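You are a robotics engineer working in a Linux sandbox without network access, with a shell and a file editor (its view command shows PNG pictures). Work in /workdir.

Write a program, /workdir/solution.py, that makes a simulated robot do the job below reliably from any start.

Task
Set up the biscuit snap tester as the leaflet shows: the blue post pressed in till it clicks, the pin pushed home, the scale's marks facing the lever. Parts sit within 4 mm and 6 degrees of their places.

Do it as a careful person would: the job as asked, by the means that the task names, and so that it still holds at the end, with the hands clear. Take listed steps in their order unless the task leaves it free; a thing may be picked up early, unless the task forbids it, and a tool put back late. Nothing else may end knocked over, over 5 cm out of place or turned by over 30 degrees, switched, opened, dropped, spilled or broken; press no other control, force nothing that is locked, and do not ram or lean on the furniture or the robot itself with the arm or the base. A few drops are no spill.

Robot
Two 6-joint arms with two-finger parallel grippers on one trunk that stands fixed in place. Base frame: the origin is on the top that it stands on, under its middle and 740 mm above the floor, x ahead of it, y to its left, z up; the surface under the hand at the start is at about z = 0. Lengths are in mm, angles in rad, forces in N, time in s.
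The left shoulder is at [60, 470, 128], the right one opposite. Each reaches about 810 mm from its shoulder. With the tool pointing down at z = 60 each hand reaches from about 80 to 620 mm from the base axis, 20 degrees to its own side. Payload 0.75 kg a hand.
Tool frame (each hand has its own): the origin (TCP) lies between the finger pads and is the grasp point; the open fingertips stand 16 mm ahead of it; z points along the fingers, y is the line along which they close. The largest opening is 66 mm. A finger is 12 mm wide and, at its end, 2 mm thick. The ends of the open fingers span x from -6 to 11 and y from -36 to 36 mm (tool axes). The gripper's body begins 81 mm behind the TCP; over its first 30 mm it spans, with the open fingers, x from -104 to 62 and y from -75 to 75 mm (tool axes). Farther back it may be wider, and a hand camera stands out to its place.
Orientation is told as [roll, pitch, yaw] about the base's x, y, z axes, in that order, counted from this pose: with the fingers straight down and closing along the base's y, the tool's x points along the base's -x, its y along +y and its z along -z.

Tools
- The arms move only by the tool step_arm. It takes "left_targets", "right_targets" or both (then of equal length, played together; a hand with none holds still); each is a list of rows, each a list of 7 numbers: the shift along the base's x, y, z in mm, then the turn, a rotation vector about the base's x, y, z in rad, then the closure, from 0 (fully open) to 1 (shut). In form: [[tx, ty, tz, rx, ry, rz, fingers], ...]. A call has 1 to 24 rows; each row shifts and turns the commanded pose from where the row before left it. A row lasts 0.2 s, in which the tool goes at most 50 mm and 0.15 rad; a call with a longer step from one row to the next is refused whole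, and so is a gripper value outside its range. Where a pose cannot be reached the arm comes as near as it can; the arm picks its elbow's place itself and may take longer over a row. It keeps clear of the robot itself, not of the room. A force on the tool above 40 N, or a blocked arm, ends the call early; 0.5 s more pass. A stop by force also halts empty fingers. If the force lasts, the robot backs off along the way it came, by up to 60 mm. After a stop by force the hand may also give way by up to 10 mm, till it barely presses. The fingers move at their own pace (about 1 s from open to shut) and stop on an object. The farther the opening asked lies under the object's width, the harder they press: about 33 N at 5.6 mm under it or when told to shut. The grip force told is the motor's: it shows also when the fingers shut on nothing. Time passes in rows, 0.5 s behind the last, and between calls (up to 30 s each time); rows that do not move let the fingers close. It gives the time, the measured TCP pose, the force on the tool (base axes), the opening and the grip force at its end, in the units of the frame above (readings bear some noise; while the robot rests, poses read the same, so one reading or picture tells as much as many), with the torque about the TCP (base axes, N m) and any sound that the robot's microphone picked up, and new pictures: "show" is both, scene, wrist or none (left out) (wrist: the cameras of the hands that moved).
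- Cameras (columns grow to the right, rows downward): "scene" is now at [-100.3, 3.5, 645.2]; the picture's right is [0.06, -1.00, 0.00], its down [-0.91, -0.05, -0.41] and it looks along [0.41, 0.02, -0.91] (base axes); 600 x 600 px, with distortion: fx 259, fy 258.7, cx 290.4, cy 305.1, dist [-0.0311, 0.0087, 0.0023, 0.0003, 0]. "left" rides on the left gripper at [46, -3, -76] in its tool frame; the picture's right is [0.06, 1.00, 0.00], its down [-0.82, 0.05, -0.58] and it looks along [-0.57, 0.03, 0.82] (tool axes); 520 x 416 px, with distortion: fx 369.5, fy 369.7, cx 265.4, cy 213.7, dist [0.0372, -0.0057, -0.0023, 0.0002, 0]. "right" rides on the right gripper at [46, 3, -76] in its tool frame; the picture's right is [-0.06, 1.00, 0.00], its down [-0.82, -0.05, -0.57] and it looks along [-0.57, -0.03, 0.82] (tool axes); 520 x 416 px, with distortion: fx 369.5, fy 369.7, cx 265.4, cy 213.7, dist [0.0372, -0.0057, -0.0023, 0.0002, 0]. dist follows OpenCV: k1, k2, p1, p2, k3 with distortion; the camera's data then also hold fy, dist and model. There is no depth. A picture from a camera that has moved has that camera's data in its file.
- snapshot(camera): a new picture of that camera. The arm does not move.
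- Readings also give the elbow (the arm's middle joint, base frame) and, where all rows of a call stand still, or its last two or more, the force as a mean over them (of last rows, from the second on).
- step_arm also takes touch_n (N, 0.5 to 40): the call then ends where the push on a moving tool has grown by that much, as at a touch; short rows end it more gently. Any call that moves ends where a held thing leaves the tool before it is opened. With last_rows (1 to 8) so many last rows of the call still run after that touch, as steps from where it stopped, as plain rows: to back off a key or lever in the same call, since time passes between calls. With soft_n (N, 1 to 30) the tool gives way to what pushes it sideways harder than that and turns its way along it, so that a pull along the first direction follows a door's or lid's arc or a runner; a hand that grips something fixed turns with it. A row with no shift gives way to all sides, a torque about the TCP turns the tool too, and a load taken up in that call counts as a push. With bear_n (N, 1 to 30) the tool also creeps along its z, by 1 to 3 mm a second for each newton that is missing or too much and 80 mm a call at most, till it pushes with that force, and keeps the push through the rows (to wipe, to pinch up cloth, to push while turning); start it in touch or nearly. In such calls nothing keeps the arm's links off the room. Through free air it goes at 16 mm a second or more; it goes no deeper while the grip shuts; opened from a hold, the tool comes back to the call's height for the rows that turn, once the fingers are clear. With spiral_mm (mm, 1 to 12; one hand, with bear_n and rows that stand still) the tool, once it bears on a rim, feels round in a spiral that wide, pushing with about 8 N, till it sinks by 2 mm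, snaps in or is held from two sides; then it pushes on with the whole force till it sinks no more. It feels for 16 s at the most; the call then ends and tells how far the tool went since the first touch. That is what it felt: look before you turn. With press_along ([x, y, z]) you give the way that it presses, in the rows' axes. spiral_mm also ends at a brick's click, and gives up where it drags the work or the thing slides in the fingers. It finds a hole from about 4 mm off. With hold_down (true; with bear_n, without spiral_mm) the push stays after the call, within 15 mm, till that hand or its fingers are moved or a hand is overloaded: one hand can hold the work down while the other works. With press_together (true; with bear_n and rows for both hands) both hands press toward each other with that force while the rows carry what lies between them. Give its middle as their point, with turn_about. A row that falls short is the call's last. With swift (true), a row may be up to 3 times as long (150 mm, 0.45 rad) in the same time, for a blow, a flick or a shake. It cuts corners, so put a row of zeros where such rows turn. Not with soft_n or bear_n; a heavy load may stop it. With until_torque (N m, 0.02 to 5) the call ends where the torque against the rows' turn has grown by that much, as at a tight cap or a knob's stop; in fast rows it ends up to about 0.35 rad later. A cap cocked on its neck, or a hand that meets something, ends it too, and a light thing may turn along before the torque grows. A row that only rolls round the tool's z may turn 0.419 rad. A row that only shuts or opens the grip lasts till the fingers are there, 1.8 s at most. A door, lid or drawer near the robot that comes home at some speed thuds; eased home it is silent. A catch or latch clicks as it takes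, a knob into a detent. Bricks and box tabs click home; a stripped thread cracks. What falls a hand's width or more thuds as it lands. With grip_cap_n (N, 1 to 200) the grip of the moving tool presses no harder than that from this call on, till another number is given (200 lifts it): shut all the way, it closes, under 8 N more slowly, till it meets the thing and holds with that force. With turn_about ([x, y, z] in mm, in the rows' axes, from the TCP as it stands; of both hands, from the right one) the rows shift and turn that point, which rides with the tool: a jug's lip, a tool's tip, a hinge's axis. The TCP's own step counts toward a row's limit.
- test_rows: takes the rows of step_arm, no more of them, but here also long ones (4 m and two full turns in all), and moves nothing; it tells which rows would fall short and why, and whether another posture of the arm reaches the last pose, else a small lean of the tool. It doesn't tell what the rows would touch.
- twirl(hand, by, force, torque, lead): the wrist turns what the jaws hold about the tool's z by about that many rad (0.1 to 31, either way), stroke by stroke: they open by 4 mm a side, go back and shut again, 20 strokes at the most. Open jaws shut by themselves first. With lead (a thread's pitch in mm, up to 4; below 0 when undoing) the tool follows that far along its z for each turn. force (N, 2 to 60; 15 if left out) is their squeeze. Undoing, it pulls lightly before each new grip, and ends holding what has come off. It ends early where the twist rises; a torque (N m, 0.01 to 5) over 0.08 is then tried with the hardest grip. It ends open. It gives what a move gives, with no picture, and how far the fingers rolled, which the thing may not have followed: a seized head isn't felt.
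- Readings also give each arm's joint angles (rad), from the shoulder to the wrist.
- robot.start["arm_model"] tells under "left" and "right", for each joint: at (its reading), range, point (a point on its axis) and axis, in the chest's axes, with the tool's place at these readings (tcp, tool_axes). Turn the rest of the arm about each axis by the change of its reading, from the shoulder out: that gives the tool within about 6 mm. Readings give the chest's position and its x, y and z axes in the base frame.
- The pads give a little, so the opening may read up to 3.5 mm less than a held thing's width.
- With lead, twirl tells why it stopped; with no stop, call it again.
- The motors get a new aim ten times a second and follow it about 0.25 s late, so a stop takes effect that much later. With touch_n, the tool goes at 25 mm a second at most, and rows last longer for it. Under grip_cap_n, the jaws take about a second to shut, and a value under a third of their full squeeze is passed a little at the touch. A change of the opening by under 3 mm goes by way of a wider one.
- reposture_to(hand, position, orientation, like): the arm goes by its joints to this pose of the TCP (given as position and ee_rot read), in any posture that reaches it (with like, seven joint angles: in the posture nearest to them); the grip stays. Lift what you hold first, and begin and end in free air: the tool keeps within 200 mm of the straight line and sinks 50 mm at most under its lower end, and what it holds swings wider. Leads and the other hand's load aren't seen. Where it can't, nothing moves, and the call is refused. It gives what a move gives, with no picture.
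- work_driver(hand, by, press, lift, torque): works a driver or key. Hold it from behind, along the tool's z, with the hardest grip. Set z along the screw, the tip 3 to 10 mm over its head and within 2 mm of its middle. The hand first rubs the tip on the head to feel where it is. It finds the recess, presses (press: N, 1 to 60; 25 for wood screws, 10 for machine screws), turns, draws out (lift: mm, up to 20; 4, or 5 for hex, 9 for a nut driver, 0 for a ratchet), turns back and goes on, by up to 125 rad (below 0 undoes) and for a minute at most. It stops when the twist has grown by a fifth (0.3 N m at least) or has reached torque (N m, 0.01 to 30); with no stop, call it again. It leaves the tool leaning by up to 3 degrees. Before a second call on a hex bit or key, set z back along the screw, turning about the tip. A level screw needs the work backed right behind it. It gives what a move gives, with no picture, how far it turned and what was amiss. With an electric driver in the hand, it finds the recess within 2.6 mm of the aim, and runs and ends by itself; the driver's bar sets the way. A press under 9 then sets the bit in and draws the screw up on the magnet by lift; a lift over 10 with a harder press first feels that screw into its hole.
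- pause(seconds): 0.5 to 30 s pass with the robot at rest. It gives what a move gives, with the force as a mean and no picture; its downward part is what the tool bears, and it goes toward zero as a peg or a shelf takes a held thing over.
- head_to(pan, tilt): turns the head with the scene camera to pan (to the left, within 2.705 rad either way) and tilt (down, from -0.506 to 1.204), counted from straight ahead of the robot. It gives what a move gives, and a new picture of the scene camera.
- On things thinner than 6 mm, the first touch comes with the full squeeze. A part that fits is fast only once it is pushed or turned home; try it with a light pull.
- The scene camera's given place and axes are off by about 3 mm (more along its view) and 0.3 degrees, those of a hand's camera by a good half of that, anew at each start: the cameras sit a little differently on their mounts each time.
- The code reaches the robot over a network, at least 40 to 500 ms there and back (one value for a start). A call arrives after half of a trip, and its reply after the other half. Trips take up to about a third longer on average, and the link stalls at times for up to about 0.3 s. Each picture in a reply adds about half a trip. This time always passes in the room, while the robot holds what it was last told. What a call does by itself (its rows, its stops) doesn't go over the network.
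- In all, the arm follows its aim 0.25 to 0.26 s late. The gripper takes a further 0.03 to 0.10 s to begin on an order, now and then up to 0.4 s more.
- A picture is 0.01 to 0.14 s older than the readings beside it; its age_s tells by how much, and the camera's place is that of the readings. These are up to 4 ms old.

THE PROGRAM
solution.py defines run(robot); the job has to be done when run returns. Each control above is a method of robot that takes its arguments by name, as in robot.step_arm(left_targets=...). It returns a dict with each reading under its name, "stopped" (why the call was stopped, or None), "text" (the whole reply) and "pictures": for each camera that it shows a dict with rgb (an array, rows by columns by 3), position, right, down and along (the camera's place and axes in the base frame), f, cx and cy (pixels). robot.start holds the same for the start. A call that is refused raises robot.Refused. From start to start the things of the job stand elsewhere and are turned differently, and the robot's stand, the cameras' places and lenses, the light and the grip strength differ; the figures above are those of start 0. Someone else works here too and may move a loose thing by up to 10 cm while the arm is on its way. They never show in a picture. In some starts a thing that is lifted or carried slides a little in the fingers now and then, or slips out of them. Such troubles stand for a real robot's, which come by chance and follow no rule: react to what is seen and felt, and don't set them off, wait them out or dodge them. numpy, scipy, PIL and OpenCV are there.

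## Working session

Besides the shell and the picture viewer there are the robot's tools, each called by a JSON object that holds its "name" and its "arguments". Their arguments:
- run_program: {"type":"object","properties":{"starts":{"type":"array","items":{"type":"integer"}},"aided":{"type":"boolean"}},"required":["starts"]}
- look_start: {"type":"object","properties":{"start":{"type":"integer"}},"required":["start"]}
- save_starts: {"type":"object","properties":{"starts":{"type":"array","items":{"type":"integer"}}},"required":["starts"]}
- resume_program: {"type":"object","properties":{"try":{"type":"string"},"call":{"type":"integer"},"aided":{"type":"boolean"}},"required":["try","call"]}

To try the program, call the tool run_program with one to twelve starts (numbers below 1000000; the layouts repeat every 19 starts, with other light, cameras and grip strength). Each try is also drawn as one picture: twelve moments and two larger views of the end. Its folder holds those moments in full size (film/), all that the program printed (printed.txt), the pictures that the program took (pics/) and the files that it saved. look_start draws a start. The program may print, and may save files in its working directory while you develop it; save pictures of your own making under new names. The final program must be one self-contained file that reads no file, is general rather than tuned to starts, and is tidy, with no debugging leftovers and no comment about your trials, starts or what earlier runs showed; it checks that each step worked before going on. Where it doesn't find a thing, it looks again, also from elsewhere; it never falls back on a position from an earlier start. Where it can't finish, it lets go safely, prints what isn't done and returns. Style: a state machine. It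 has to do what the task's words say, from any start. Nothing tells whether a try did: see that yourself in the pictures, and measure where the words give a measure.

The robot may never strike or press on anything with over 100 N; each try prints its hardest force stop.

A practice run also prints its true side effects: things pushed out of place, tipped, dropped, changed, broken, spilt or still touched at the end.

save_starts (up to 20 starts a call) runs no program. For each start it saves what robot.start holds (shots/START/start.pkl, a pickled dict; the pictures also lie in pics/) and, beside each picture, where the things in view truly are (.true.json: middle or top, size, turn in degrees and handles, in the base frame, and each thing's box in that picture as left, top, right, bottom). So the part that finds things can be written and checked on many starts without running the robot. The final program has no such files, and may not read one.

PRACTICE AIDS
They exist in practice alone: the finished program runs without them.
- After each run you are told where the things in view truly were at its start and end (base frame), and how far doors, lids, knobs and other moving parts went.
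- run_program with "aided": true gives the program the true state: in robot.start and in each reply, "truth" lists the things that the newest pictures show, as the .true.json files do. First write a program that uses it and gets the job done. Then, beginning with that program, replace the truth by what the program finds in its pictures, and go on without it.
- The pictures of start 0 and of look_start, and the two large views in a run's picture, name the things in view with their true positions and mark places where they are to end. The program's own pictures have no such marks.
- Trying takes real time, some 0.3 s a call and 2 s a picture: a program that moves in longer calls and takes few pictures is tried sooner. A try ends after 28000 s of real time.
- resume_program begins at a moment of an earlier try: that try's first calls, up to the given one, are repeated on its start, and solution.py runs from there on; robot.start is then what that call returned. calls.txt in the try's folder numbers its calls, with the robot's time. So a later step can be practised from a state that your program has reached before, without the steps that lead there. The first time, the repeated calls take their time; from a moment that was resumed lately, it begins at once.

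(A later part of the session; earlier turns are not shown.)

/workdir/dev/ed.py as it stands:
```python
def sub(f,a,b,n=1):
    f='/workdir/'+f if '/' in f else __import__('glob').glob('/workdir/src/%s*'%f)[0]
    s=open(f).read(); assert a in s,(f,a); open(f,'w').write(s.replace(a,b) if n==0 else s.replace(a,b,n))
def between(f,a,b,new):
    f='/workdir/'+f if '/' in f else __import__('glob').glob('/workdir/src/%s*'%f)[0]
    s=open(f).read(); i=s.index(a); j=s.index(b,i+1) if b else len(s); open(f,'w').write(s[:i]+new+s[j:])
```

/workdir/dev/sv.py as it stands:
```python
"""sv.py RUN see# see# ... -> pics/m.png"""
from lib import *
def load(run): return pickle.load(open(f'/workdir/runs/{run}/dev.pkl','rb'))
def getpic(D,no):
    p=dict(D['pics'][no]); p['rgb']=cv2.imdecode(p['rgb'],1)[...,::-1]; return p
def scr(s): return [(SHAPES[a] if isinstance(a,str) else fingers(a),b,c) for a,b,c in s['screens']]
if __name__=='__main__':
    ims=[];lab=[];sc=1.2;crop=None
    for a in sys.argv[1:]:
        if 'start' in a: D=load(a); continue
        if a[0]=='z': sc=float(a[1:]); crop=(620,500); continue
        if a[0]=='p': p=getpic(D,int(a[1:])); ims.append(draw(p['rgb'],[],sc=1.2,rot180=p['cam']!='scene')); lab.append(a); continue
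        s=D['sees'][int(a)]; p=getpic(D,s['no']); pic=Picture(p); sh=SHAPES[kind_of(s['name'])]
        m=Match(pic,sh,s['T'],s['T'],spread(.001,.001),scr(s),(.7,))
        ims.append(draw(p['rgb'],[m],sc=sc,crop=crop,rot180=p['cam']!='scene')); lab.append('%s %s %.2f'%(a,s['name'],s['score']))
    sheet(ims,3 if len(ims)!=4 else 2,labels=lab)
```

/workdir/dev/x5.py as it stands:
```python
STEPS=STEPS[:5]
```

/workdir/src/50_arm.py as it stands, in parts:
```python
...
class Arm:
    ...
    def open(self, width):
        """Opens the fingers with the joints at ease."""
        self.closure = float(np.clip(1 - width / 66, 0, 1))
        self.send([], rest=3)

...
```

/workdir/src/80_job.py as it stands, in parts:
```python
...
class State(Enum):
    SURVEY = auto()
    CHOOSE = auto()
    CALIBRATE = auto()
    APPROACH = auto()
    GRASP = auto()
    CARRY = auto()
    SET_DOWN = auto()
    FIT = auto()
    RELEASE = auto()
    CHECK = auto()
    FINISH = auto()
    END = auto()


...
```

{"name": "run_program", "arguments": {"starts": [0,1,2,3,4,5,6,8,9,10,13,14], "aided": true}}

```text
start 0: the program ran to its end; ended at 223 s after 102 calls; force stops 0; side effects: bt guide is still touched; picture: runs/009_start0/film.png
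truly, at the start (base frame, mm): tester base middle [142.0, 114.0, 10.0], turned -90.0 degrees; guide post middle [254.0, 361.0, 43.0], turned -101.0 degrees; biscuit support middle [394.0, 80.0, 23.0], turned 74.0 degrees; biscuit support middle [20.0, 326.0, 23.0], turned -27.0 degrees; crumb cup middle [319.0, 475.0, 14.0], turned -33.0 degrees; scale plate middle [357.0, 176.0, 50.0], turned -26.0 degrees; finger biscuit middle [448.0, 392.0, 19.0], turned -118.0 degrees; lever arm middle [362.0, -353.0, 37.0], turned -91.0 degrees; pivot pin middle [297.0, -284.0, 34.0], turned -91.0 degrees; weight carrier middle [585.0, -231.0, 30.0], turned -54.0 degrees; large weight middle [294.0, 31.0, 6.0], turned 49.0 degrees; medium weight middle [250.0, -148.0, 6.0], turned 94.0 degrees; small weight middle [314.0, -88.0, 5.0], turned 36.0 degrees; pivot post middle [409.0, 307.0, 44.0], turned -92.0 degrees; biscuit rest middle [448.0, 392.0, 7.0], turned -118.0 degrees; leaflet middle [603.0, 78.0, 133.0], turned -93.0 degrees
truly, at the end (base frame, mm): tester base middle [142.0, 114.0, 10.0], turned -90.0 degrees; guide post middle [146.0, 50.0, 78.0], turned 90.0 degrees; biscuit support middle [172.0, 114.0, 31.0], turned 90.0 degrees; biscuit support middle [110.0, 115.0, 31.0], turned 90.0 degrees; crumb cup middle [141.0, 115.0, 22.0], turned 90.0 degrees; scale plate middle [357.0, 176.0, 50.0], turned -26.0 degrees; finger biscuit middle [448.0, 392.0, 19.0], turned -118.0 degrees; lever arm middle [362.0, -353.0, 37.0], turned -91.0 degrees; pivot pin middle [297.0, -284.0, 34.0], turned -91.0 degrees; weight carrier middle [585.0, -231.0, 30.0], turned -54.0 degrees; large weight middle [294.0, 31.0, 6.0], turned 49.0 degrees; medium weight middle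 [250.0, -148.0, 6.0], turned 94.0 degrees; small weight middle [314.0, -88.0, 5.0], turned 36.0 degrees; pivot post middle [409.0, 307.0, 44.0], turned -92.0 degrees; lever holder middle [327.0, -349.0, 20.0], turned -91.0 degrees; leaflet middle [603.0, 78.0, 133.0], turned -93.0 degrees
Not done: guide, pivot
calls 102 pics 27 sim 222.5 cpu 50 real 487

start 1: the program ran to its end; ended at 391 s after 156 calls; force stops 1, the hardest at 40 N; side effects: bt pivot is still touched; picture: runs/009_start1/film.png
truly, at the start (base frame, mm): tester base middle [294.0, 111.0, 10.0], turned -144.0 degrees; guide post middle [373.0, 427.0, 43.0], turned -85.0 degrees; biscuit support middle [212.0, 560.0, 23.0], turned -114.0 degrees; biscuit support middle [609.0, 464.0, 23.0], turned -92.0 degrees; crumb cup middle [216.0, 351.0, 14.0], turned 144.0 degrees; scale plate middle [461.0, 482.0, 50.0], turned -108.0 degrees; finger biscuit middle [366.0, 543.0, 19.0], turned -85.0 degrees; lever arm middle [441.0, -241.0, 37.0], turned -83.0 degrees; pivot pin middle [368.0, -181.0, 34.0], turned -83.0 degrees; weight carrier middle [341.0, -416.0, 30.0], turned -168.0 degrees; large weight middle [221.0, -99.0, 6.0], turned -57.0 degrees; medium weight middle [114.0, -120.0, 6.0], turned -8.0 degrees; small weight middle [126.0, -317.0, 5.0], turned -62.0 degrees; pivot post middle [404.0, 287.0, 44.0], turned 0.0 degrees; lever holder middle [406.0, -242.0, 20.0], turned -83.0 degrees; leaflet middle [604.0, 112.0, 133.0], turned -90.0 degrees
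truly, at the end (base frame, mm): tester base middle [293.0, 111.0, 10.0], turned -144.0 degrees; guide post middle [238.0, 71.0, 51.0], turned -144.0 degrees; biscuit support middle [312.0, 86.0, 31.0], turned 36.0 degrees; biscuit support middle [275.0, 136.0, 31.0], turned -144.0 degrees; crumb cup middle [294.0, 112.0, 22.0], turned 36.0 degrees; scale plate middle [461.0, 482.0, 50.0], turned -108.0 degrees; finger biscuit middle [366.0, 543.0, 19.0], turned -85.0 degrees; lever arm middle [441.0, -241.0, 37.0], turned -83.0 degrees; pivot pin middle [368.0, -181.0, 34.0], turned -83.0 degrees; weight carrier middle [341.0, -416.0, 30.0], turned -168.0 degrees; large weight middle [221.0, -99.0, 6.0], turned -57.0 degrees; medium weight middle [114.0, -120.0, 6.0], turned -8.0 degrees; small weight middle [126.0, -317.0, 5.0], turned -62.0 degrees; pivot post middle [386.0, 179.0, 52.0], turned 36.0 degrees; leaflet middle [604.0, 112.0, 133.0], turned -90.0 degrees; biscuit rest middle [366.0, 543.0, 7.0], turned -85.0 degrees
Traceback (most recent call last):
  File "solution.py", line 1611, in run
    else: j.run()
          ~~~~~^^
  File "solution.py", line 1215, in run
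    state = getattr(self, state.name.lower())()
  File "solution.py", line 1535, in <lambda>
    f=getattr(cls,name); setattr(cls,name,lambda s,*a,**k: g(f,s,*a,**k))
                                                           ~^^^^^^^^^^^^
  File "solution.py", line 1572, in _
    out=f(s)
  File "solution.py", line 1372, in fit
    self.click()
    ~~~~~~~~~~^^
  File "solution.py", line 1423, in click
    self.arm.press(self.held(), self.planner.seat(self.step), -force * Z)
    ~~~~~~~~~~~~~~^^^^^^^^^^^^^^^^^^^^^^^^^^^^^^^^^^^^^^^^^^^^^^^^^^^^^^^
  File "solution.py", line 947, in press
    self.follow([self.solve(goal @ inv(tip)) + give], pace=0.12, free=False)
    ~~~~~~~~~~~^^^^^^^^^^^^^^^^^^^^^^^^^^^^^^^^^^^^^^^^^^^^^^^^^^^^^^^^^^^^^
  File "solution.py", line 1535, in <lambda>
    f=getattr(cls,name); setattr(cls,name,lambda s,*a,**k: g(f,s,*a,**k))
                                                           ~^^^^^^^^^^^^
  File "solution.py", line 1555, in _
    q0,o0,e0=s.q,s.order,s.edges.copy(); f(s,path,pace,free,**k)
                                         ~^^^^^^^^^^^^^^^^^^^^^^
  File "solution.py", line 920, in follow
    self.send(orders, pace)
    ~~~~~~~~~^^^^^^^^^^^^^^
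  File "solution.py", line 906, in send
    raise Stopped(self.reply["stopped"])
<run_path>.Stopped: stopped in row 22 (left hand): the force on the tool passed its limit at 40 N (the readings are from after the stop); the commanded pose is now the measured one
calls 156 pics 36 sim 390.9 cpu 72 real 741

start 2: the program ran to its end; ended at 382 s after 162 calls; force stops 0; side effects: bt pivot is still touched; bt pivot does not stay where it was left; picture: runs/009_start2/film.png
truly, at the start (base frame, mm): tester base middle [225.0, -64.0, 10.0], turned -97.0 degrees; guide post middle [297.0, 243.0, 43.0], turned -63.0 degrees; biscuit support middle [356.0, 68.0, 23.0], turned 83.0 degrees; biscuit support middle [425.0, 457.0, 23.0], turned 5.0 degrees; crumb cup middle [141.0, 298.0, 14.0], turned 89.0 degrees; scale plate middle [193.0, 159.0, 50.0], turned -179.0 degrees; finger biscuit middle [341.0, 374.0, 19.0], turned -77.0 degrees; lever arm middle [369.0, -376.0, 37.0], turned -77.0 degrees; pivot pin middle [289.0, -324.0, 34.0], turned -77.0 degrees; weight carrier middle [403.0, -13.0, 30.0], turned -30.0 degrees; large weight middle [176.0, -349.0, 6.0], turned 82.0 degrees; medium weight middle [514.0, -325.0, 6.0], turned 16.0 degrees; small weight middle [575.0, -246.0, 5.0], turned 171.0 degrees; pivot post middle [275.0, 181.0, 44.0], turned -10.0 degrees; leaflet middle [574.0, 119.0, 133.0], turned -85.0 degrees; biscuit rest middle [341.0, 374.0, 7.0], turned -77.0 degrees
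truly, at the end (base frame, mm): tester base middle [225.0, -64.0, 10.0], turned -97.0 degrees; guide post middle [217.0, -131.0, 51.0], turned -97.0 degrees; biscuit support middle [256.0, -67.0, 31.0], turned 83.0 degrees; biscuit support middle [195.0, -60.0, 31.0], turned 83.0 degrees; crumb cup middle [225.0, -67.0, 28.0], turned -97.0 degrees; scale plate middle [193.0, 159.0, 50.0], turned -179.0 degrees; finger biscuit middle [341.0, 374.0, 19.0], turned -77.0 degrees; lever arm middle [369.0, -376.0, 37.0], turned -77.0 degrees; pivot pin middle [289.0, -324.0, 34.0], turned -77.0 degrees; weight carrier middle [403.0, -13.0, 30.0], turned -30.0 degrees; large weight middle [176.0, -349.0, 6.0], turned 82.0 degrees; medium weight middle [514.0, -325.0, 6.0], turned 16.0 degrees; small weight middle [575.0, -246.0, 5.0], turned 171.0 degrees; pivot post middle [239.0, 49.0, 82.0], turned 83.0 degrees; lever holder middle [334.0, -381.0, 20.0], turned -77.0 degrees; leaflet middle [574.0, 119.0, 133.0], turned -85.0 degrees
Not done: pivot
calls 162 pics 35 sim 381.3 cpu 66 real 663

start 3: the program ran to its end; ended at 244 s after 117 calls; force stops 0; side effects: bt guide is still touched; picture: runs/009_start3/film.png
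truly, at the start (base frame, mm): tester base middle [205.0, 48.0, 10.0], turned 109.0 degrees; guide post middle [219.0, 288.0, 43.0], turned -127.0 degrees; biscuit support middle [369.0, 2.0, 23.0], turned 70.0 degrees; biscuit support middle [57.0, 263.0, 23.0], turned -65.0 degrees; crumb cup middle [325.0, 561.0, 14.0], turned -153.0 degrees; scale plate middle [250.0, 557.0, 50.0], turned 62.0 degrees; finger biscuit middle [260.0, 445.0, 19.0], turned -99.0 degrees; lever arm middle [354.0, -315.0, 37.0], turned -92.0 degrees; pivot pin middle [291.0, -244.0, 34.0], turned -92.0 degrees; weight carrier middle [111.0, -326.0, 30.0], turned 136.0 degrees; large weight middle [452.0, -261.0, 6.0], turned 29.0 degrees; medium weight middle [152.0, -163.0, 6.0], turned 134.0 degrees; small weight middle [209.0, -153.0, 5.0], turned -6.0 degrees; pivot post middle [360.0, 323.0, 44.0], turned -17.0 degrees; leaflet middle [523.0, 12.0, 133.0], turned -82.0 degrees; lever holder middle [320.0, -310.0, 20.0], turned -92.0 degrees
truly, at the end (base frame, mm): tester base middle [205.0, 48.0, 10.0], turned 109.0 degrees; guide post middle [187.0, 113.0, 79.0], turned 109.0 degrees; biscuit support middle [176.0, 39.0, 31.0], turned -72.0 degrees; biscuit support middle [235.0, 59.0, 31.0], turned 109.0 degrees; crumb cup middle [205.0, 49.0, 22.0], turned 109.0 degrees; scale plate middle [250.0, 557.0, 50.0], turned 62.0 degrees; finger biscuit middle [260.0, 445.0, 19.0], turned -99.0 degrees; lever arm middle [354.0, -315.0, 37.0], turned -92.0 degrees; pivot pin middle [291.0, -244.0, 34.0], turned -92.0 degrees; weight carrier middle [111.0, -326.0, 30.0], turned 136.0 degrees; large weight middle [452.0, -261.0, 6.0], turned 29.0 degrees; medium weight middle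 [152.0, -163.0, 6.0], turned 134.0 degrees; small weight middle [209.0, -153.0, 5.0], turned -6.0 degrees; lever holder middle [320.0, -310.0, 20.0], turned -92.0 degrees; leaflet middle [523.0, 12.0, 133.0], turned -82.0 degrees; biscuit rest middle [260.0, 445.0, 7.0], turned -99.0 degrees
Not done: guide, pivot
calls 117 pics 28 sim 243.8 cpu 52 real 491

start 4: the program ran to its end; ended at 271 s after 121 calls; force stops 0; side effects: bt guide is still touched; bt guide does not stay where it was left; picture: runs/009_start4/film.png
truly, at the start (base frame, mm): tester base middle [323.0, 7.0, 10.0], turned -103.0 degrees; guide post middle [329.0, 262.0, 43.0], turned -127.0 degrees; biscuit support middle [415.0, 285.0, 23.0], turned 172.0 degrees; biscuit support middle [77.0, 269.0, 23.0], turned -139.0 degrees; crumb cup middle [197.0, 318.0, 14.0], turned -134.0 degrees; scale plate middle [341.0, 321.0, 50.0], turned -139.0 degrees; finger biscuit middle [327.0, 451.0, 19.0], turned -77.0 degrees; lever arm middle [465.0, -352.0, 37.0], turned -115.0 degrees; pivot pin middle [434.0, -262.0, 34.0], turned -115.0 degrees; weight carrier middle [139.0, -253.0, 30.0], turned -10.0 degrees; large weight middle [166.0, -98.0, 6.0], turned -151.0 degrees; medium weight middle [215.0, -218.0, 6.0], turned -132.0 degrees; small weight middle [80.0, -93.0, 5.0], turned 60.0 degrees; pivot post middle [478.0, 326.0, 44.0], turned 81.0 degrees; leaflet middle [550.0, 21.0, 133.0], turned -95.0 degrees; biscuit rest middle [327.0, 451.0, 7.0], turned -77.0 degrees
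truly, at the end (base frame, mm): tester base middle [323.0, 7.0, 10.0], turned -103.0 degrees; guide post middle [310.0, -58.0, 69.0], turned 77.0 degrees; biscuit support middle [353.0, 0.0, 31.0], turned 77.0 degrees; biscuit support middle [292.0, 14.0, 31.0], turned 77.0 degrees; crumb cup middle [322.0, 7.0, 22.0], turned 77.0 degrees; scale plate middle [341.0, 321.0, 50.0], turned -139.0 degrees; finger biscuit middle [327.0, 451.0, 19.0], turned -77.0 degrees; lever arm middle [465.0, -352.0, 37.0], turned -115.0 degrees; pivot pin middle [434.0, -262.0, 34.0], turned -115.0 degrees; weight carrier middle [139.0, -253.0, 30.0], turned -10.0 degrees; large weight middle [166.0, -98.0, 6.0], turned -151.0 degrees; medium weight middle [215.0, -218.0, 6.0], turned -132.0 degrees; small weight middle [80.0, -93.0, 5.0], turned 60.0 degrees; pivot post middle [478.0, 326.0, 44.0], turned 81.0 degrees; leaflet middle [550.0, 21.0, 133.0], turned -95.0 degrees; lever holder middle [435.0, -334.0, 20.0], turned -115.0 degrees
Not done: guide, pivot
calls 121 pics 29 sim 271.1 cpu 53 real 556

start 5: the program ran to its end; ended at 186 s after 74 calls; force stops 0; side effects: none; picture: runs/009_start5/film.png
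truly, at the start (base frame, mm): tester base middle [256.0, -76.0, 10.0], turned 86.0 degrees; guide post middle [285.0, 291.0, 43.0], turned -73.0 degrees; biscuit support middle [262.0, 146.0, 23.0], turned 31.0 degrees; biscuit support middle [560.0, 203.0, 23.0], turned 16.0 degrees; crumb cup middle [419.0, 139.0, 14.0], turned -44.0 degrees; scale plate middle [592.0, 264.0, 50.0], turned 19.0 degrees; finger biscuit middle [309.0, 390.0, 19.0], turned -93.0 degrees; lever arm middle [347.0, -451.0, 37.0], turned -94.0 degrees; pivot pin middle [286.0, -379.0, 34.0], turned -94.0 degrees; weight carrier middle [232.0, -555.0, 28.0], turned -141.0 degrees; large weight middle [375.0, -183.0, 6.0], turned -87.0 degrees; medium weight middle [194.0, -465.0, 6.0], turned 175.0 degrees; small weight middle [403.0, -13.0, 5.0], turned 118.0 degrees; pivot post middle [236.0, 209.0, 44.0], turned 12.0 degrees; leaflet middle [602.0, -68.0, 133.0], turned -90.0 degrees; lever holder middle [313.0, -446.0, 20.0], turned -94.0 degrees
truly, at the end (base frame, mm): tester base middle [256.0, -76.0, 10.0], turned 86.0 degrees; guide post middle [285.0, 291.0, 43.0], turned -73.0 degrees; biscuit support middle [225.0, -72.0, 33.0], turned 86.0 degrees; biscuit support middle [560.0, 203.0, 23.0], turned 16.0 degrees; crumb cup middle [256.0, -76.0, 22.0], turned -94.0 degrees; scale plate middle [592.0, 264.0, 50.0], turned 19.0 degrees; finger biscuit middle [309.0, 390.0, 19.0], turned -93.0 degrees; lever arm middle [347.0, -451.0, 37.0], turned -94.0 degrees; pivot pin middle [286.0, -379.0, 34.0], turned -94.0 degrees; weight carrier middle [232.0, -555.0, 28.0], turned -141.0 degrees; large weight middle [375.0, -183.0, 6.0], turned -87.0 degrees; medium weight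 middle [194.0, -465.0, 6.0], turned 175.0 degrees; pivot post middle [236.0, 209.0, 44.0], turned 12.0 degrees; lever holder middle [313.0, -446.0, 20.0], turned -94.0 degrees; leaflet middle [602.0, -68.0, 133.0], turned -90.0 degrees
Not done: support 2, guide, pivot
calls 74 pics 19 sim 185.7 cpu 38 real 409

start 6: the program ran to its end; ended at 325 s after 152 calls; force stops 0; side effects: bt pivot is still touched; picture: runs/009_start6/film.png
truly, at the start (base frame, mm): tester base middle [362.0, 66.0, 10.0], turned -79.0 degrees; guide post middle [275.0, 409.0, 43.0], turned -62.0 degrees; biscuit support middle [148.0, 228.0, 23.0], turned 7.0 degrees; biscuit support middle [223.0, 194.0, 23.0], turned -145.0 degrees; crumb cup middle [92.0, 298.0, 14.0], turned -139.0 degrees; scale plate middle [357.0, 334.0, 50.0], turned -14.0 degrees; finger biscuit middle [476.0, 376.0, 19.0], turned -70.0 degrees; lever arm middle [416.0, -254.0, 37.0], turned -87.0 degrees; pivot pin middle [347.0, -189.0, 34.0], turned -87.0 degrees; weight carrier middle [305.0, -332.0, 28.0], turned 141.0 degrees; large weight middle [165.0, 84.0, 6.0], turned -50.0 degrees; medium weight middle [174.0, -219.0, 6.0], turned 34.0 degrees; small weight middle [150.0, -361.0, 5.0], turned 12.0 degrees; pivot post middle [435.0, 292.0, 44.0], turned -34.0 degrees; lever holder middle [381.0, -253.0, 20.0], turned -87.0 degrees; leaflet middle [605.0, 60.0, 133.0], turned -92.0 degrees
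truly, at the end (base frame, mm): tester base middle [362.0, 66.0, 10.0], turned -79.0 degrees; guide post middle [376.0, -1.0, 51.0], turned 101.0 degrees; biscuit support middle [392.0, 73.0, 31.0], turned -79.0 degrees; biscuit support middle [332.0, 60.0, 31.0], turned -79.0 degrees; crumb cup middle [362.0, 66.0, 22.0], turned 101.0 degrees; scale plate middle [357.0, 334.0, 50.0], turned -14.0 degrees; finger biscuit middle [476.0, 376.0, 19.0], turned -70.0 degrees; lever arm middle [416.0, -254.0, 37.0], turned -87.0 degrees; pivot pin middle [347.0, -189.0, 34.0], turned -87.0 degrees; weight carrier middle [305.0, -332.0, 28.0], turned 141.0 degrees; large weight middle [165.0, 84.0, 6.0], turned -50.0 degrees; medium weight middle [174.0, -219.0, 6.0], turned 34.0 degrees; small weight middle [150.0, -361.0, 5.0], turned 12.0 degrees; pivot post middle [338.0, 181.0, 82.0], turned -79.0 degrees; biscuit rest middle [476.0, 376.0, 7.0], turned -70.0 degrees; leaflet middle [605.0, 60.0, 133.0], turned -92.0 degrees
Not done: pivot
calls 152 pics 33 sim 324.4 cpu 66 real 592

start 8: the program ran to its end; ended at 242 s after 114 calls; force stops 0; side effects: bt guide is still touched; picture: runs/009_start8/film.png
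truly, at the start (base frame, mm): tester base middle [234.0, 11.0, 10.0], turned 148.0 degrees; guide post middle [418.0, 279.0, 43.0], turned -104.0 degrees; biscuit support middle [370.0, 188.0, 23.0], turned 121.0 degrees; biscuit support middle [297.0, 213.0, 23.0], turned 151.0 degrees; crumb cup middle [63.0, 254.0, 14.0], turned -137.0 degrees; scale plate middle [339.0, 290.0, 50.0], turned 34.0 degrees; finger biscuit middle [376.0, 422.0, 19.0], turned -61.0 degrees; lever arm middle [488.0, -350.0, 37.0], turned -74.0 degrees; pivot pin middle [406.0, -302.0, 34.0], turned -74.0 degrees; weight carrier middle [241.0, -402.0, 30.0], turned -5.0 degrees; large weight middle [245.0, -199.0, 6.0], turned 79.0 degrees; medium weight middle [292.0, -299.0, 6.0], turned -12.0 degrees; small weight middle [443.0, -129.0, 5.0], turned -4.0 degrees; pivot post middle [239.0, 326.0, 44.0], turned 40.0 degrees; leaflet middle [600.0, 50.0, 133.0], turned -90.0 degrees; lever holder middle [453.0, -356.0, 20.0], turned -74.0 degrees
truly, at the end (base frame, mm): tester base middle [234.0, 11.0, 10.0], turned 148.0 degrees; guide post middle [180.0, 49.0, 79.0], turned -31.0 degrees; crumb cup middle [234.0, 11.0, 22.0], turned -32.0 degrees; scale plate middle [339.0, 290.0, 50.0], turned 34.0 degrees; lever arm middle [488.0, -350.0, 37.0], turned -74.0 degrees; pivot pin middle [406.0, -302.0, 34.0], turned -74.0 degrees; weight carrier middle [241.0, -402.0, 30.0], turned -5.0 degrees; large weight middle [245.0, -199.0, 6.0], turned 79.0 degrees; medium weight middle [292.0, -299.0, 6.0], turned -12.0 degrees; small weight middle [443.0, -129.0, 5.0], turned -4.0 degrees; pivot post middle [239.0, 326.0, 44.0], turned 40.0 degrees; lever holder middle [453.0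, -356.0, 20.0], turned -74.0 degrees; leaflet middle [600.0, 50.0, 133.0], turned -90.0 degrees; biscuit rest middle [376.0, 422.0, 7.0], turned -61.0 degrees
Not done: guide, pivot
calls 114 pics 29 sim 241.7 cpu 47 real 456

start 9: the program ran to its end; ended at 308 s after 132 calls; force stops 0; side effects: bt guide is still touched; picture: runs/009_start9/film.png
truly, at the start (base frame, mm): tester base middle [403.0, 21.0, 10.0], turned -92.0 degrees; guide post middle [344.0, 378.0, 43.0], turned -75.0 degrees; biscuit support middle [194.0, 18.0, 23.0], turned 64.0 degrees; biscuit support middle [519.0, 430.0, 23.0], turned 78.0 degrees; crumb cup middle [437.0, 347.0, 14.0], turned 166.0 degrees; scale plate middle [373.0, 265.0, 50.0], turned 2.0 degrees; finger biscuit middle [220.0, 384.0, 19.0], turned -73.0 degrees; lever arm middle [424.0, -304.0, 37.0], turned -87.0 degrees; pivot pin middle [356.0, -238.0, 34.0], turned -87.0 degrees; weight carrier middle [174.0, -178.0, 30.0], turned -9.0 degrees; large weight middle [239.0, -52.0, 6.0], turned -78.0 degrees; medium weight middle [180.0, 81.0, 6.0], turned -83.0 degrees; small weight middle [145.0, -29.0, 5.0], turned -75.0 degrees; pivot post middle [288.0, 216.0, 44.0], turned 70.0 degrees; biscuit rest middle [220.0, 384.0, 7.0], turned -73.0 degrees; leaflet middle [611.0, 77.0, 133.0], turned -90.0 degrees
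truly, at the end (base frame, mm): tester base middle [403.0, 21.0, 10.0], turned -92.0 degrees; guide post middle [402.0, -45.0, 67.0], turned -93.0 degrees; biscuit support middle [434.0, 20.0, 31.0], turned 88.0 degrees; biscuit support middle [372.0, 22.0, 31.0], turned 88.0 degrees; crumb cup middle [403.0, 21.0, 22.0], turned 88.0 degrees; scale plate middle [373.0, 265.0, 50.0], turned 2.0 degrees; finger biscuit middle [220.0, 384.0, 19.0], turned -73.0 degrees; lever arm middle [424.0, -304.0, 37.0], turned -87.0 degrees; pivot pin middle [356.0, -238.0, 34.0], turned -87.0 degrees; weight carrier middle [174.0, -178.0, 30.0], turned -9.0 degrees; large weight middle [239.0, -52.0, 6.0], turned -78.0 degrees; medium weight middle [180.0, 81.0, 6.0], turned -83.0 degrees; small weight middle [145.0, -29.0, 5.0], turned -75.0 degrees; pivot post middle [288.0, 216.0, 44.0], turned 70.0 degrees; leaflet middle [611.0, 77.0, 133.0], turned -90.0 degrees; lever holder middle [389.0, -302.0, 20.0], turned -87.0 degrees
Not done: guide, pivot
calls 132 pics 29 sim 307.6 cpu 52 real 524

start 10: the program ran to its end; ended at 272 s after 125 calls; force stops 0; side effects: bt guide is still touched; picture: runs/009_start10/film.png
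truly, at the start (base frame, mm): tester base middle [104.0, 242.0, 10.0], turned -161.0 degrees; guide post middle [369.0, 408.0, 43.0], turned -103.0 degrees; biscuit support middle [526.0, 414.0, 23.0], turned -58.0 degrees; biscuit support middle [383.0, 201.0, 23.0], turned 51.0 degrees; crumb cup middle [438.0, 581.0, 14.0], turned -4.0 degrees; scale plate middle [539.0, 510.0, 50.0], turned 164.0 degrees; finger biscuit middle [315.0, 482.0, 19.0], turned -78.0 degrees; lever arm middle [390.0, -189.0, 37.0], turned -95.0 degrees; pivot pin middle [330.0, -115.0, 34.0], turned -95.0 degrees; weight carrier middle [488.0, -195.0, 30.0], turned -130.0 degrees; large weight middle [212.0, 40.0, 6.0], turned -167.0 degrees; medium weight middle [195.0, -335.0, 6.0], turned -88.0 degrees; small weight middle [98.0, -97.0, 5.0], turned -159.0 degrees; pivot post middle [402.0, 108.0, 44.0], turned -131.0 degrees; biscuit rest middle [315.0, 482.0, 7.0], turned -78.0 degrees; lever holder middle [355.0, -183.0, 20.0], turned -95.0 degrees
truly, at the end (base frame, mm): tester base middle [104.0, 242.0, 10.0], turned -161.0 degrees; guide post middle [40.0, 218.0, 84.0], turned 18.0 degrees; biscuit support middle [114.0, 213.0, 31.0], turned 19.0 degrees; crumb cup middle [104.0, 242.0, 22.0], turned 19.0 degrees; scale plate middle [539.0, 510.0, 50.0], turned 164.0 degrees; finger biscuit middle [315.0, 482.0, 19.0], turned -78.0 degrees; lever arm middle [390.0, -189.0, 37.0], turned -95.0 degrees; pivot pin middle [330.0, -115.0, 34.0], turned -95.0 degrees; weight carrier middle [488.0, -195.0, 30.0], turned -130.0 degrees; large weight middle [212.0, 40.0, 6.0], turned -167.0 degrees; medium weight middle [195.0, -335.0, 6.0], turned -88.0 degrees; small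 weight middle [98.0, -97.0, 5.0], turned -159.0 degrees; pivot post middle [402.0, 108.0, 44.0], turned -131.0 degrees; biscuit rest middle [315.0, 482.0, 7.0], turned -78.0 degrees; lever holder middle [355.0, -183.0, 20.0], turned -95.0 degrees
Not done: guide, pivot
calls 125 pics 29 sim 272.3 cpu 55 real 488

start 13: the program ran to its end; ended at 283 s after 136 calls; force stops 0; side effects: bt guide is still touched; picture: runs/009_start13/film.png
truly, at the start (base frame, mm): tester base middle [314.0, -30.0, 10.0], turned -88.0 degrees; guide post middle [290.0, 183.0, 43.0], turned -67.0 degrees; biscuit support middle [439.0, 248.0, 23.0], turned -13.0 degrees; biscuit support middle [383.0, 228.0, 23.0], turned -55.0 degrees; crumb cup middle [21.0, 293.0, 14.0], turned 6.0 degrees; scale plate middle [439.0, -16.0, 50.0], turned -156.0 degrees; finger biscuit middle [395.0, 347.0, 19.0], turned -96.0 degrees; lever arm middle [288.0, -358.0, 37.0], turned -73.0 degrees; pivot pin middle [206.0, -311.0, 34.0], turned -73.0 degrees; weight carrier middle [199.0, -460.0, 28.0], turned 113.0 degrees; large weight middle [152.0, -89.0, 6.0], turned -47.0 degrees; medium weight middle [547.0, -224.0, 6.0], turned 125.0 degrees; small weight middle [167.0, -162.0, 5.0], turned 92.0 degrees; pivot post middle [220.0, 246.0, 44.0], turned 111.0 degrees; leaflet middle [605.0, 76.0, 133.0], turned -93.0 degrees; biscuit rest middle [395.0, 347.0, 7.0], turned -96.0 degrees
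truly, at the end (base frame, mm): tester base middle [314.0, -30.0, 10.0], turned -88.0 degrees; guide post middle [319.0, -98.0, 68.0], turned -87.0 degrees; biscuit support middle [345.0, -28.0, 31.0], turned -88.0 degrees; biscuit support middle [284.0, -31.0, 31.0], turned 92.0 degrees; crumb cup middle [314.0, -30.0, 22.0], turned -88.0 degrees; scale plate middle [439.0, -16.0, 50.0], turned -156.0 degrees; finger biscuit middle [395.0, 347.0, 19.0], turned -96.0 degrees; lever arm middle [288.0, -358.0, 37.0], turned -73.0 degrees; pivot pin middle [206.0, -311.0, 34.0], turned -73.0 degrees; weight carrier middle [199.0, -460.0, 28.0], turned 113.0 degrees; large weight middle [152.0, -89.0, 6.0], turned -47.0 degrees; small weight middle [167.0, -162.0, 5.0], turned 92.0 degrees; pivot post middle [220.0, 246.0, 44.0], turned 111.0 degrees; lever holder middle [254.0, -365.0, 20.0], turned -73.0 degrees; leaflet middle [605.0, 76.0, 133.0], turned -93.0 degrees
Not done: guide, pivot
calls 136 pics 30 sim 282.9 cpu 54 real 525

start 14: the program ran to its end; ended at 224 s after 113 calls; force stops 0; side effects: bt guide is still touched; picture: runs/009_start14/film.png
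truly, at the start (base frame, mm): tester base middle [363.0, 45.0, 10.0], turned 110.0 degrees; guide post middle [203.0, 175.0, 43.0], turned -71.0 degrees; biscuit support middle [287.0, 298.0, 23.0], turned 132.0 degrees; biscuit support middle [385.0, 253.0, 23.0], turned -65.0 degrees; crumb cup middle [220.0, 369.0, 14.0], turned -83.0 degrees; scale plate middle [74.0, 307.0, 50.0], turned -169.0 degrees; finger biscuit middle [448.0, 384.0, 19.0], turned -96.0 degrees; lever arm middle [382.0, -339.0, 37.0], turned -88.0 degrees; pivot pin middle [314.0, -272.0, 34.0], turned -88.0 degrees; weight carrier middle [230.0, -249.0, 30.0], turned -22.0 degrees; large weight middle [194.0, -21.0, 6.0], turned -53.0 degrees; medium weight middle [467.0, -290.0, 6.0], turned 68.0 degrees; small weight middle [106.0, 41.0, 5.0], turned 146.0 degrees; pivot post middle [457.0, 250.0, 44.0], turned 28.0 degrees; leaflet middle [594.0, 23.0, 133.0], turned -88.0 degrees; lever holder middle [347.0, -336.0, 20.0], turned -88.0 degrees
truly, at the end (base frame, mm): tester base middle [363.0, 45.0, 10.0], turned 110.0 degrees; guide post middle [340.0, 106.0, 80.0], turned -70.0 degrees; biscuit support middle [334.0, 34.0, 31.0], turned 110.0 degrees; biscuit support middle [392.0, 56.0, 31.0], turned -70.0 degrees; crumb cup middle [364.0, 45.0, 22.0], turned 110.0 degrees; scale plate middle [74.0, 307.0, 50.0], turned -169.0 degrees; finger biscuit middle [448.0, 384.0, 19.0], turned -96.0 degrees; lever arm middle [382.0, -339.0, 37.0], turned -88.0 degrees; pivot pin middle [314.0, -272.0, 34.0], turned -88.0 degrees; weight carrier middle [230.0, -249.0, 30.0], turned -22.0 degrees; large weight middle [194.0, -21.0, 6.0], turned -53.0 degrees; medium weight middle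 [467.0, -290.0, 6.0], turned 68.0 degrees; small weight middle [106.0, 41.0, 5.0], turned 146.0 degrees; pivot post middle [457.0, 250.0, 44.0], turned 28.0 degrees; leaflet middle [594.0, 23.0, 133.0], turned -88.0 degrees; lever holder middle [347.0, -336.0, 20.0], turned -88.0 degrees
Not done: guide, pivot
calls 113 pics 28 sim 223.6 cpu 46 real 463
```

```bash
cd /workdir && rm -rf runs/00[3-7]*/pics runs/008*/pics runs/009*/pics
for s in 0 3 4 6 9 14; do echo == $s; n=$(tail -1 runs/009_start$s/log.txt | awk '{print $1}'); dev/lg 009_start$s $((n-12)) $n all | grep -v 'base wide' | tail -9; done
```

```text
== 0
96 see#52 p25 guide sc .79 sur 1 len 1347 [.2 -.1 .5 .2 -.2 -.2]
96 see#53 p25 guide wide sc .79 sur 1 len 1347 [.2 -.1 .5 .2 -.2 -.2]
97 trim 1 calls .9 [-1 .6 -3.4 -.3 -.3 -.2] -> [-.7 .2 -.3 -.5 -.5 .1]
98 shut 27.2 33.2
99 CARRY guide left
102 see#54 p26 base sc .99 sur 0 len 459 [0 .2 .1 .1 .1 0]
102 see#55 p26 guide sc .33 sur 0 len 983 [-.2 -.3 -.1 .1 0 -.5]
102 see#56 p26 guide wide sc .33 sur 0 len 983 [-.2 -.3 -.1 .1 0 -.5]
102 FINISH guide left
== 3
109 see#52 p26 guide sc .82 sur 0 len 1471 [0 -.2 .2 0 -.3 0]
109 see#53 p26 guide wide sc .82 sur 0 len 1471 [0 -.2 .2 0 -.3 0]
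113 trim 4 calls .4 [.2 2 -6.1 0 0 .2] -> [-.2 .2 -.3 -.4 -.2 .1]
114 shut 26.9 33.2
115 CARRY guide left
117 see#54 p27 base sc .99 sur 0 len 750 [0 .4 -.1 .2 -.1 0]
117 see#55 p27 guide sc .35 sur 0 len 1109 [-.4 -.2 .1 0 -.3 .1]
117 see#56 p27 guide wide sc .35 sur 0 len 1109 [-.4 -.2 .1 0 -.3 .1]
117 FINISH guide left
== 4
111 see#53 p27 guide sc .76 sur 0 len 1527 [.1 .4 .2 .1 -.2 -.1]
111 see#54 p27 guide wide sc .76 sur 0 len 1527 [.1 .4 .2 .1 -.2 -.1]
116 trim 5 calls .4 [-1.7 1.4 -6.6 .1 -.1 -.1] -> [-.3 0 -.1 0 .3 -.1]
117 shut 27.1 31.4
118 CARRY guide left
121 see#55 p28 base sc .98 sur 0 len 517 [.1 -.1 .3 0 0 0]
121 see#56 p28 guide sc .35 sur 1 len 1187 [.2 .8 -.1 -.1 -.4 -.1]
121 see#57 p28 guide wide sc .35 sur 0 len 1187 [.2 .8 -.1 -.1 -.4 -.1]
121 FINISH guide left
== 6
142 see#68 p31 pivot sc .71 sur 0 len 1549 [.2 -.1 .2 0 .1 .1]
142 see#69 p31 pivot wide sc .71 sur 0 len 1549 [.2 0 .2 0 .1 .1]
148 trim 6 calls .8 [1.1 -1.2 -4.1 -.1 -.2 .3] -> [.7 -.3 .4 -.1 -.5 -.1]
149 shut 31.6 28.0
150 CARRY pivot left
152 see#70 p32 base sc .98 sur 0 len 702 [-.3 -.3 -.3 -.1 .1 0]
152 see#71 p32 pivot sc .43 sur 0 len 1229 [-.3 -.2 .2 -.1 0 -.2]
152 see#72 p32 pivot wide sc .43 sur 0 len 1229 [-.3 -.2 .2 -.1 0 -.1]
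152 FINISH pivot left
== 9
125 see#58 p27 guide sc .65 sur 1 len 1375 [-.5 0 .6 0 .4 .4]
125 see#59 p27 guide wide sc .65 sur 1 len 1375 [-.5 0 .6 0 .4 .4]
128 trim 3 calls 1.0 [-.6 1.3 -6.4 -.3 .1 .5] -> [.2 -.5 .2 .2 .7 .2]
129 shut 27.0 33.5
130 CARRY guide left
132 see#60 p28 base sc .99 sur 0 len 458 [0 0 .1 0 .1 0]
132 see#61 p28 guide sc .25 sur 18 len 1170 [1.1 -.9 -2 -.3 -4.5 -.4]
132 see#62 p28 guide wide sc .34 sur 6 len 1226 [5.6 -.8 -1.9 -.2 -10 -.8]
132 FINISH guide left
== 14
107 see#50 p26 guide sc .82 sur 1 len 1361 [-.1 -.3 .7 -.1 .2 -.1]
107 see#51 p26 guide wide sc .82 sur 1 len 1366 [-.1 -.3 .7 -.1 .2 -.1]
109 trim 2 calls .8 [1.2 .7 -4.3 .2 -.5 -.4] -> [.6 -.2 .4 .3 -.4 .1]
110 shut 27.1 32.9
111 CARRY guide left
113 see#52 p27 base sc .97 sur 0 len 711 [.1 .1 -.6 .1 -.1 0]
113 see#53 p27 guide sc .39 sur 2 len 1003 [1.2 .4 -.1 0 -.3 -.3]
113 see#54 p27 guide wide sc .39 sur 0 len 1003 [1.2 .4 -.1 0 -.3 -.3]
113 FINISH guide left
```

```bash
cd /workdir && python3 dev/sv.py 009_start0 52 55 009_start4 56 009_start6 71 009_start9 62 009_start14 53
```

```text
(no output)
```

View /workdir/pics/m.png

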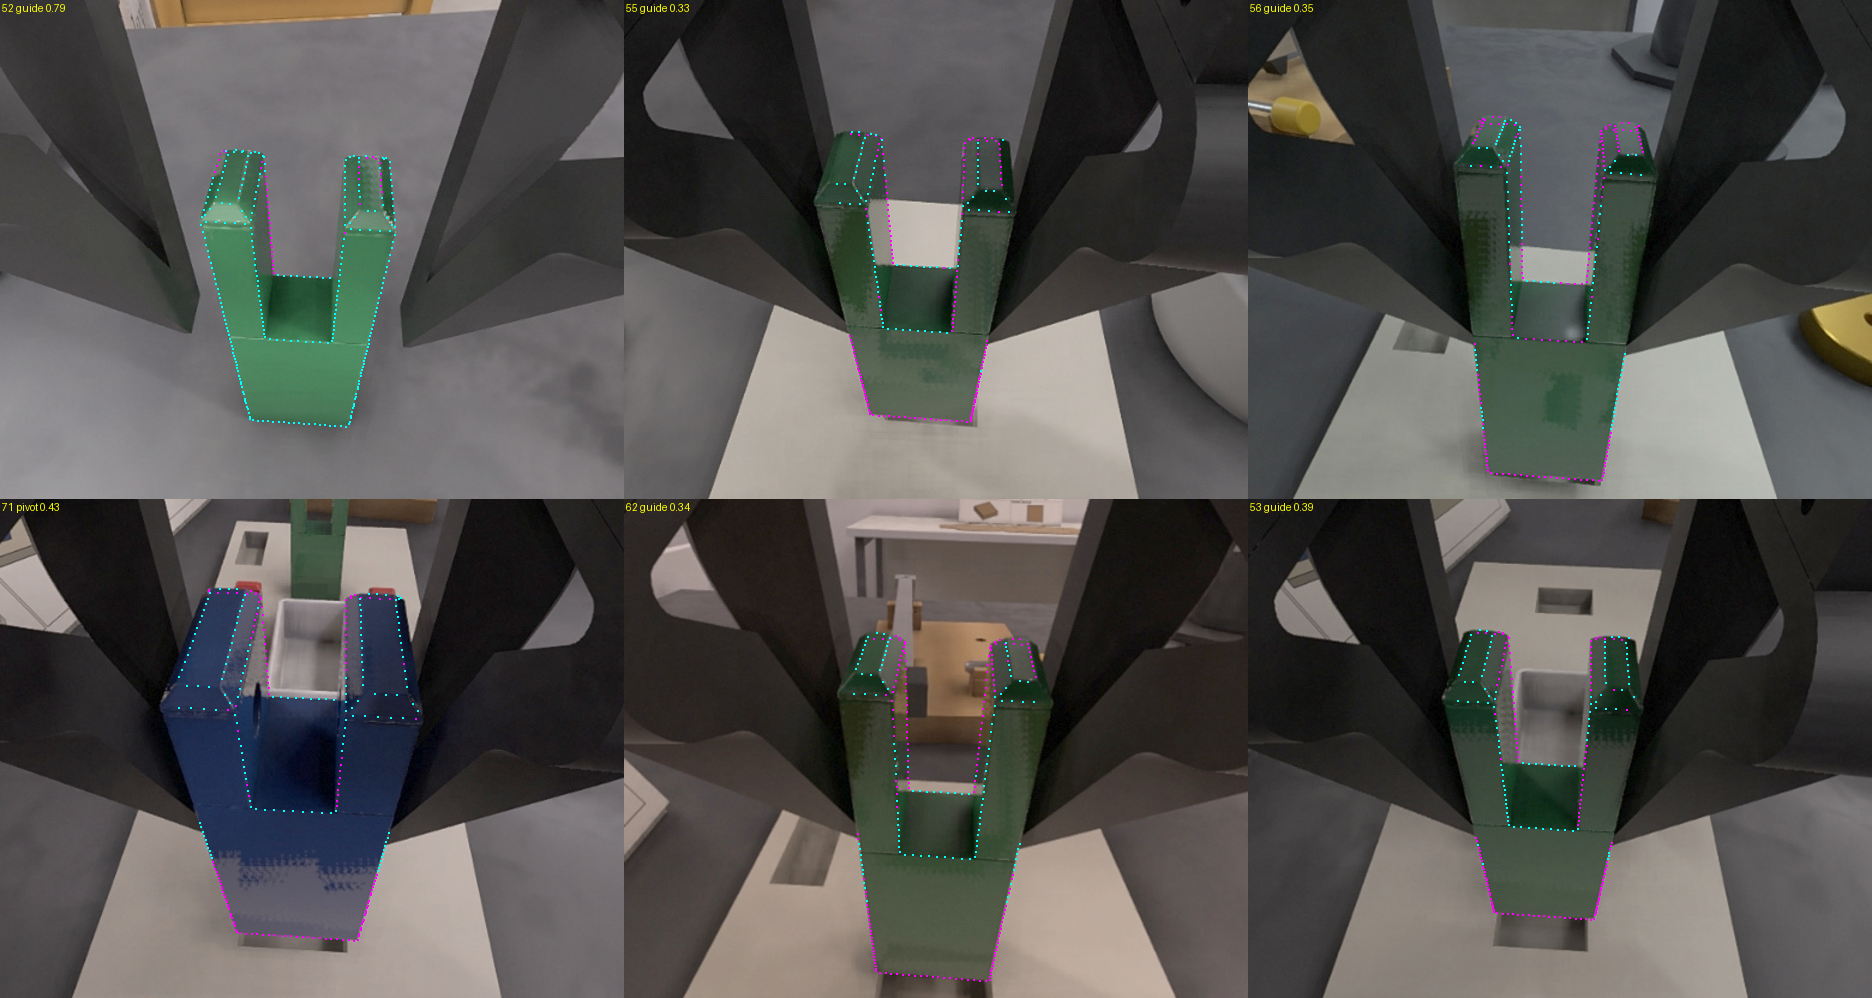

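```bash
cd /workdir && cat > dev/su.py <<'E'
"""su.py PREFIX: one line per run: per part calls in FIT, pushes, seat error"""
import glob,sys,re
for d in sorted(glob.glob(f'/workdir/runs/{sys.argv[1]}*'),key=lambda d:(d.split('_')[0],int(re.findall(r'start(\d+)',d)[0]))):
    out=[];t0=None
    for l in open(d+'/log.txt'):
        w=l.split()
        if len(w)<3 or not w[0].isdigit(): continue
        if w[2].isupper() and len(w[2])>2:
            if t0 is not None: out.append('%s:%d'%(nm,int(w[0])-t0)); t0=None
            if w[2]=='FIT': t0=int(w[0]); nm=w[3][:3]
            if w[2] not in('FIT','CHOOSE','APPROACH','GRASP','CARRY','RELEASE','CHECK','CALIBRATE'): out.append(w[2][:5]+'@'+w[0])
        if w[2]=='seat':
            v=[abs(float(x)) for x in re.findall(r'-?\d+\.\d*',l[l.index('['):])]
            if max(v[:3])>1.2 or max(v[3:6])>2: out.append('(%.1fmm %.1fd)'%(max(v[:3]),max(v[3:6])))
        if w[2]=='!!': out.append('!'+(re.findall(r"'heard': '(\w+)",l) or re.findall(r'at (\d+ N)',l) or [' '.join(w[4:9])])[0]+'@'+w[0])
    print(d.split('/')[-1][4:].replace('start',''),' '.join(out))
E
python3 dev/su.py 009; dev/lg 009_start2 20 40 | cut -c1-200;  dev/lg 009_start5 52 74 | cut -c1-200
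```

```text
0 SURVE@0 cup:12 sup:9 sup:9 FINIS@102
1 SURVE@0 cup:11 sup:12 sup:8 gui:10 !snap@151 !40 N@156
2 SURVE@0 cup:16 (7.2mm 10.2d) sup:13 sup:13 gui:16 FINIS@162
3 SURVE@0 cup:14 sup:9 sup:11 FINIS@117
4 SURVE@0 SURVE@9 cup:16 sup:11 sup:12 FINIS@121
5 SURVE@0 cup:14 sup:13 FINIS@74
6 SURVE@0 cup:13 sup:13 sup:8 gui:12 FINIS@152
8 SURVE@0 cup:11 sup:12 sup:12 FINIS@114
9 SURVE@0 cup:16 sup:12 sup:24 FINIS@132
10 SURVE@0 cup:11 sup:20 sup:10 FINIS@125
13 SURVE@0 cup:34 sup:11 sup:15 FINIS@136
14 SURVE@0 cup:12 sup:11 sup:14 FINIS@113
20 shut 37.2 19.9
21 CARRY cup left
24 see#8 p9 cup sc .65 sur 3 len 1133 [-.6 -.6 1 -.2 .7 .3]
24 FIT cup left
25 trim 1 calls .9 [-5.2 -.1 4.1 -4 4.5 -.4] -> [-1.4 .9 -1.8 -.4 .9 -.1]
26 see#11 p10 cup sc .61 sur 0 len 1137 [0 -.1 0 -.3 0 0]
30 trim 4 calls .9 [-1.7 .8 2.3 -.5 .8 -.1] -> [0 -.6 .4 .1 .1 .2]
31 push [0 13.1 0 0 0 0] miss [-.4 -12.1 .5 -3.1 -10.7 -.4] F [.21, -1.08, 3.24] at [4.7 1.9 18 3.1 -3.5 .3]
32 push [0 12.1 0 0 0 0] miss [.3 -11.1 2.5 -5.1 -11.5 2.2] F [.15, -2.18, 3.08] at [6.7 1.8 17.2 3.1 -4 .3]
33 push [-11.1 2 40.4 0 20.2 .2] miss [11.3 -4.5 -5.4 6.7 -31.1 5.9] F [11.72, -22.53, 4.09] at [-1.5 -.3 7.3 3 -2.7 -.1]
34 push [9.4 78.1 -98.7 -28.8 109.8 13.5] miss [2.6 -24.5 7.4 1 -8.8 4.4] F [-4.98, 14.78, 4.09] at [-2.1 -.3 3.7 .1 -.1 -.2]
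35 push [-2.6 28.1 -4.7 -.4 4.7 -3.9] miss [1.8 -24.8 -1.2 -2.1 -8.1 3.3] F [-2.6, 10.76, 7.06] at [.3 -.2 3.9 .1 -.5 -.2]
36 push [-1.8 27.3 2.4 2.3 7.7 -3.2] miss [1.8 -30.6 4.2 -3.2 -14.5 2.1] F [.14, -.4, 10.92] at [.3 -.4 3.8 .2 -.7 -.1]
37 push [-1.8 33.3 -2.7 3.4 13.9 -2] miss [1.8 -33.3 2.7 -3.6 -15.9 0] F [.31, .15, 11.09] at [.8 -.2 4 .2 -.8 0]
38 push [-1.8 35.7 -1.5 3.8 15.9 .1] miss [1.6 -34.2 -.9 -4.1 -18.2 6.9] F [1.99, -2.49, 12.66] at [1.9 .1 4 .3 -.9 -.4]
39 push [-1.6 36.8 2.3 4.3 17.6 -6.7] miss [1.4 -38.7 1.7 -4.1 -20.4 3.7] F [3.35, -7.17, 16.84] at [1.6 -.1 3.9 .3 -1 -.2]
40 see#14 p11 cup sc .55 sur 24 len 989 [-1 1.1 -.3 0 -.7 .3]
40 RELEASE cup left
52 trim 3 calls .4 [-1.6 -1.6 -5.1 0 .2 .1] -> [.2 .1 -.4 0 -.7 .2]
53 shut 11.0 32.3
54 CARRY support 1 left
56 see#25 p15 base sc .88 sur 0 len 727 [.3 0 .2 .1 -.1 0]
56 see#27 p15 support 1 sc .71 sur 1 len 554 [.5 0 -.4 .4 0 -.2]
56 FIT support 1 left
58 trim 2 calls .5 [1.9 0 6.8 5.3 -2.9 -.2] -> [.6 -.1 -1 .2 0 .3]
59 see#30 p16 support 1 sc .75 sur 0 len 554 [-.1 .1 -.1 .1 0 0]
60 trim 1 calls .7 [1.1 -.4 3 .2 .1 .3] -> [-.3 .2 .9 .2 .7 0]
61 push [0 13.7 0 0 0 0] miss [0 -11.1 1 -1.3 -.4 0] F [-1.78, 4.81, .66] at [-2.4 -1.4 16 -4.9 3.5 0]
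62 push [0 10.6 0 0 0 0] miss [-.9 -10.6 5.3 2.3 -7.1 -1.1] F [1.12, -3.42, 2.65] at [-2.4 -1.4 14.5 -5.1 3.6 0]
63 push [-17.2 10.8 25.9 2.5 21.2 -14.1] miss [9.9 -12.5 -.4 18.2 -23.9 5.1] F [9.62, -16.73, 5.09] at [4.7 1.2 6.6 -5.5 2.1 -.3]
64 push [29.6 90.8 -124.8 -86.3 131.2 43.8] miss [2.4 -24.6 8.7 6.9 -4.5 0] F [-3.31, 14.08, 3.36] at [5.1 .9 2.7 -.3 -.5 0]
65 push [-.1 33.7 -12.1 -9.1 4.5 3.5] miss [1.3 -30.8 8.7 5.9 -1.4 -.4] F [-2.08, 13.06, 6.35] at [5 1 2.1 -.1 -.5 -.1]
66 push [-1.3 33.4 -7.4 -5.6 1.7 .5] miss [1.4 -32.5 7.7 5.6 -3.2 -2.1] F [1.0, 3.11, 9.19] at [4.9 .9 1.5 -.1 -.5 0]
67 push [-1.4 35.1 -6.4 -5.4 3.6 2.1] miss [2.2 -33 3.8 3.6 -1.5 -.6] F [-2.04, 13.54, 8.66] at [4.8 .8 1.1 0 -.6 0]
68 push [-2.2 35.6 -2.5 -3.3 1.8 .7] miss [1.4 -34.4 1.6 5.1 -2 -.6] F [1.04, 4.27, 10.43] at [4.7 .8 .7 -.1 -.6 -.1]
69 see#32 p17 base sc .82 sur 0 len 627 [.1 .1 -.1 -.2 .1 0]
69 see#34 p17 support 1 sc .44 sur 4 len 476 [-.5 -.2 .5 0 .2 .2]
69 RELEASE support 1 left
71 open 19.0 18.9
73 CHECK support 1 left
74 see#36 p18 base sc .83 sur 0 len 1147 [0 0 .2 -.1 0 0]
74 see#38 p18 support 1 sc .68 sur 2 len 492 [.3 .3 .6 -.1 1.2 0]
74 seat [.2 .2 .3 -.1 1 0]
74 CHOOSE support 1 left
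74 FINISH support 2 left
```

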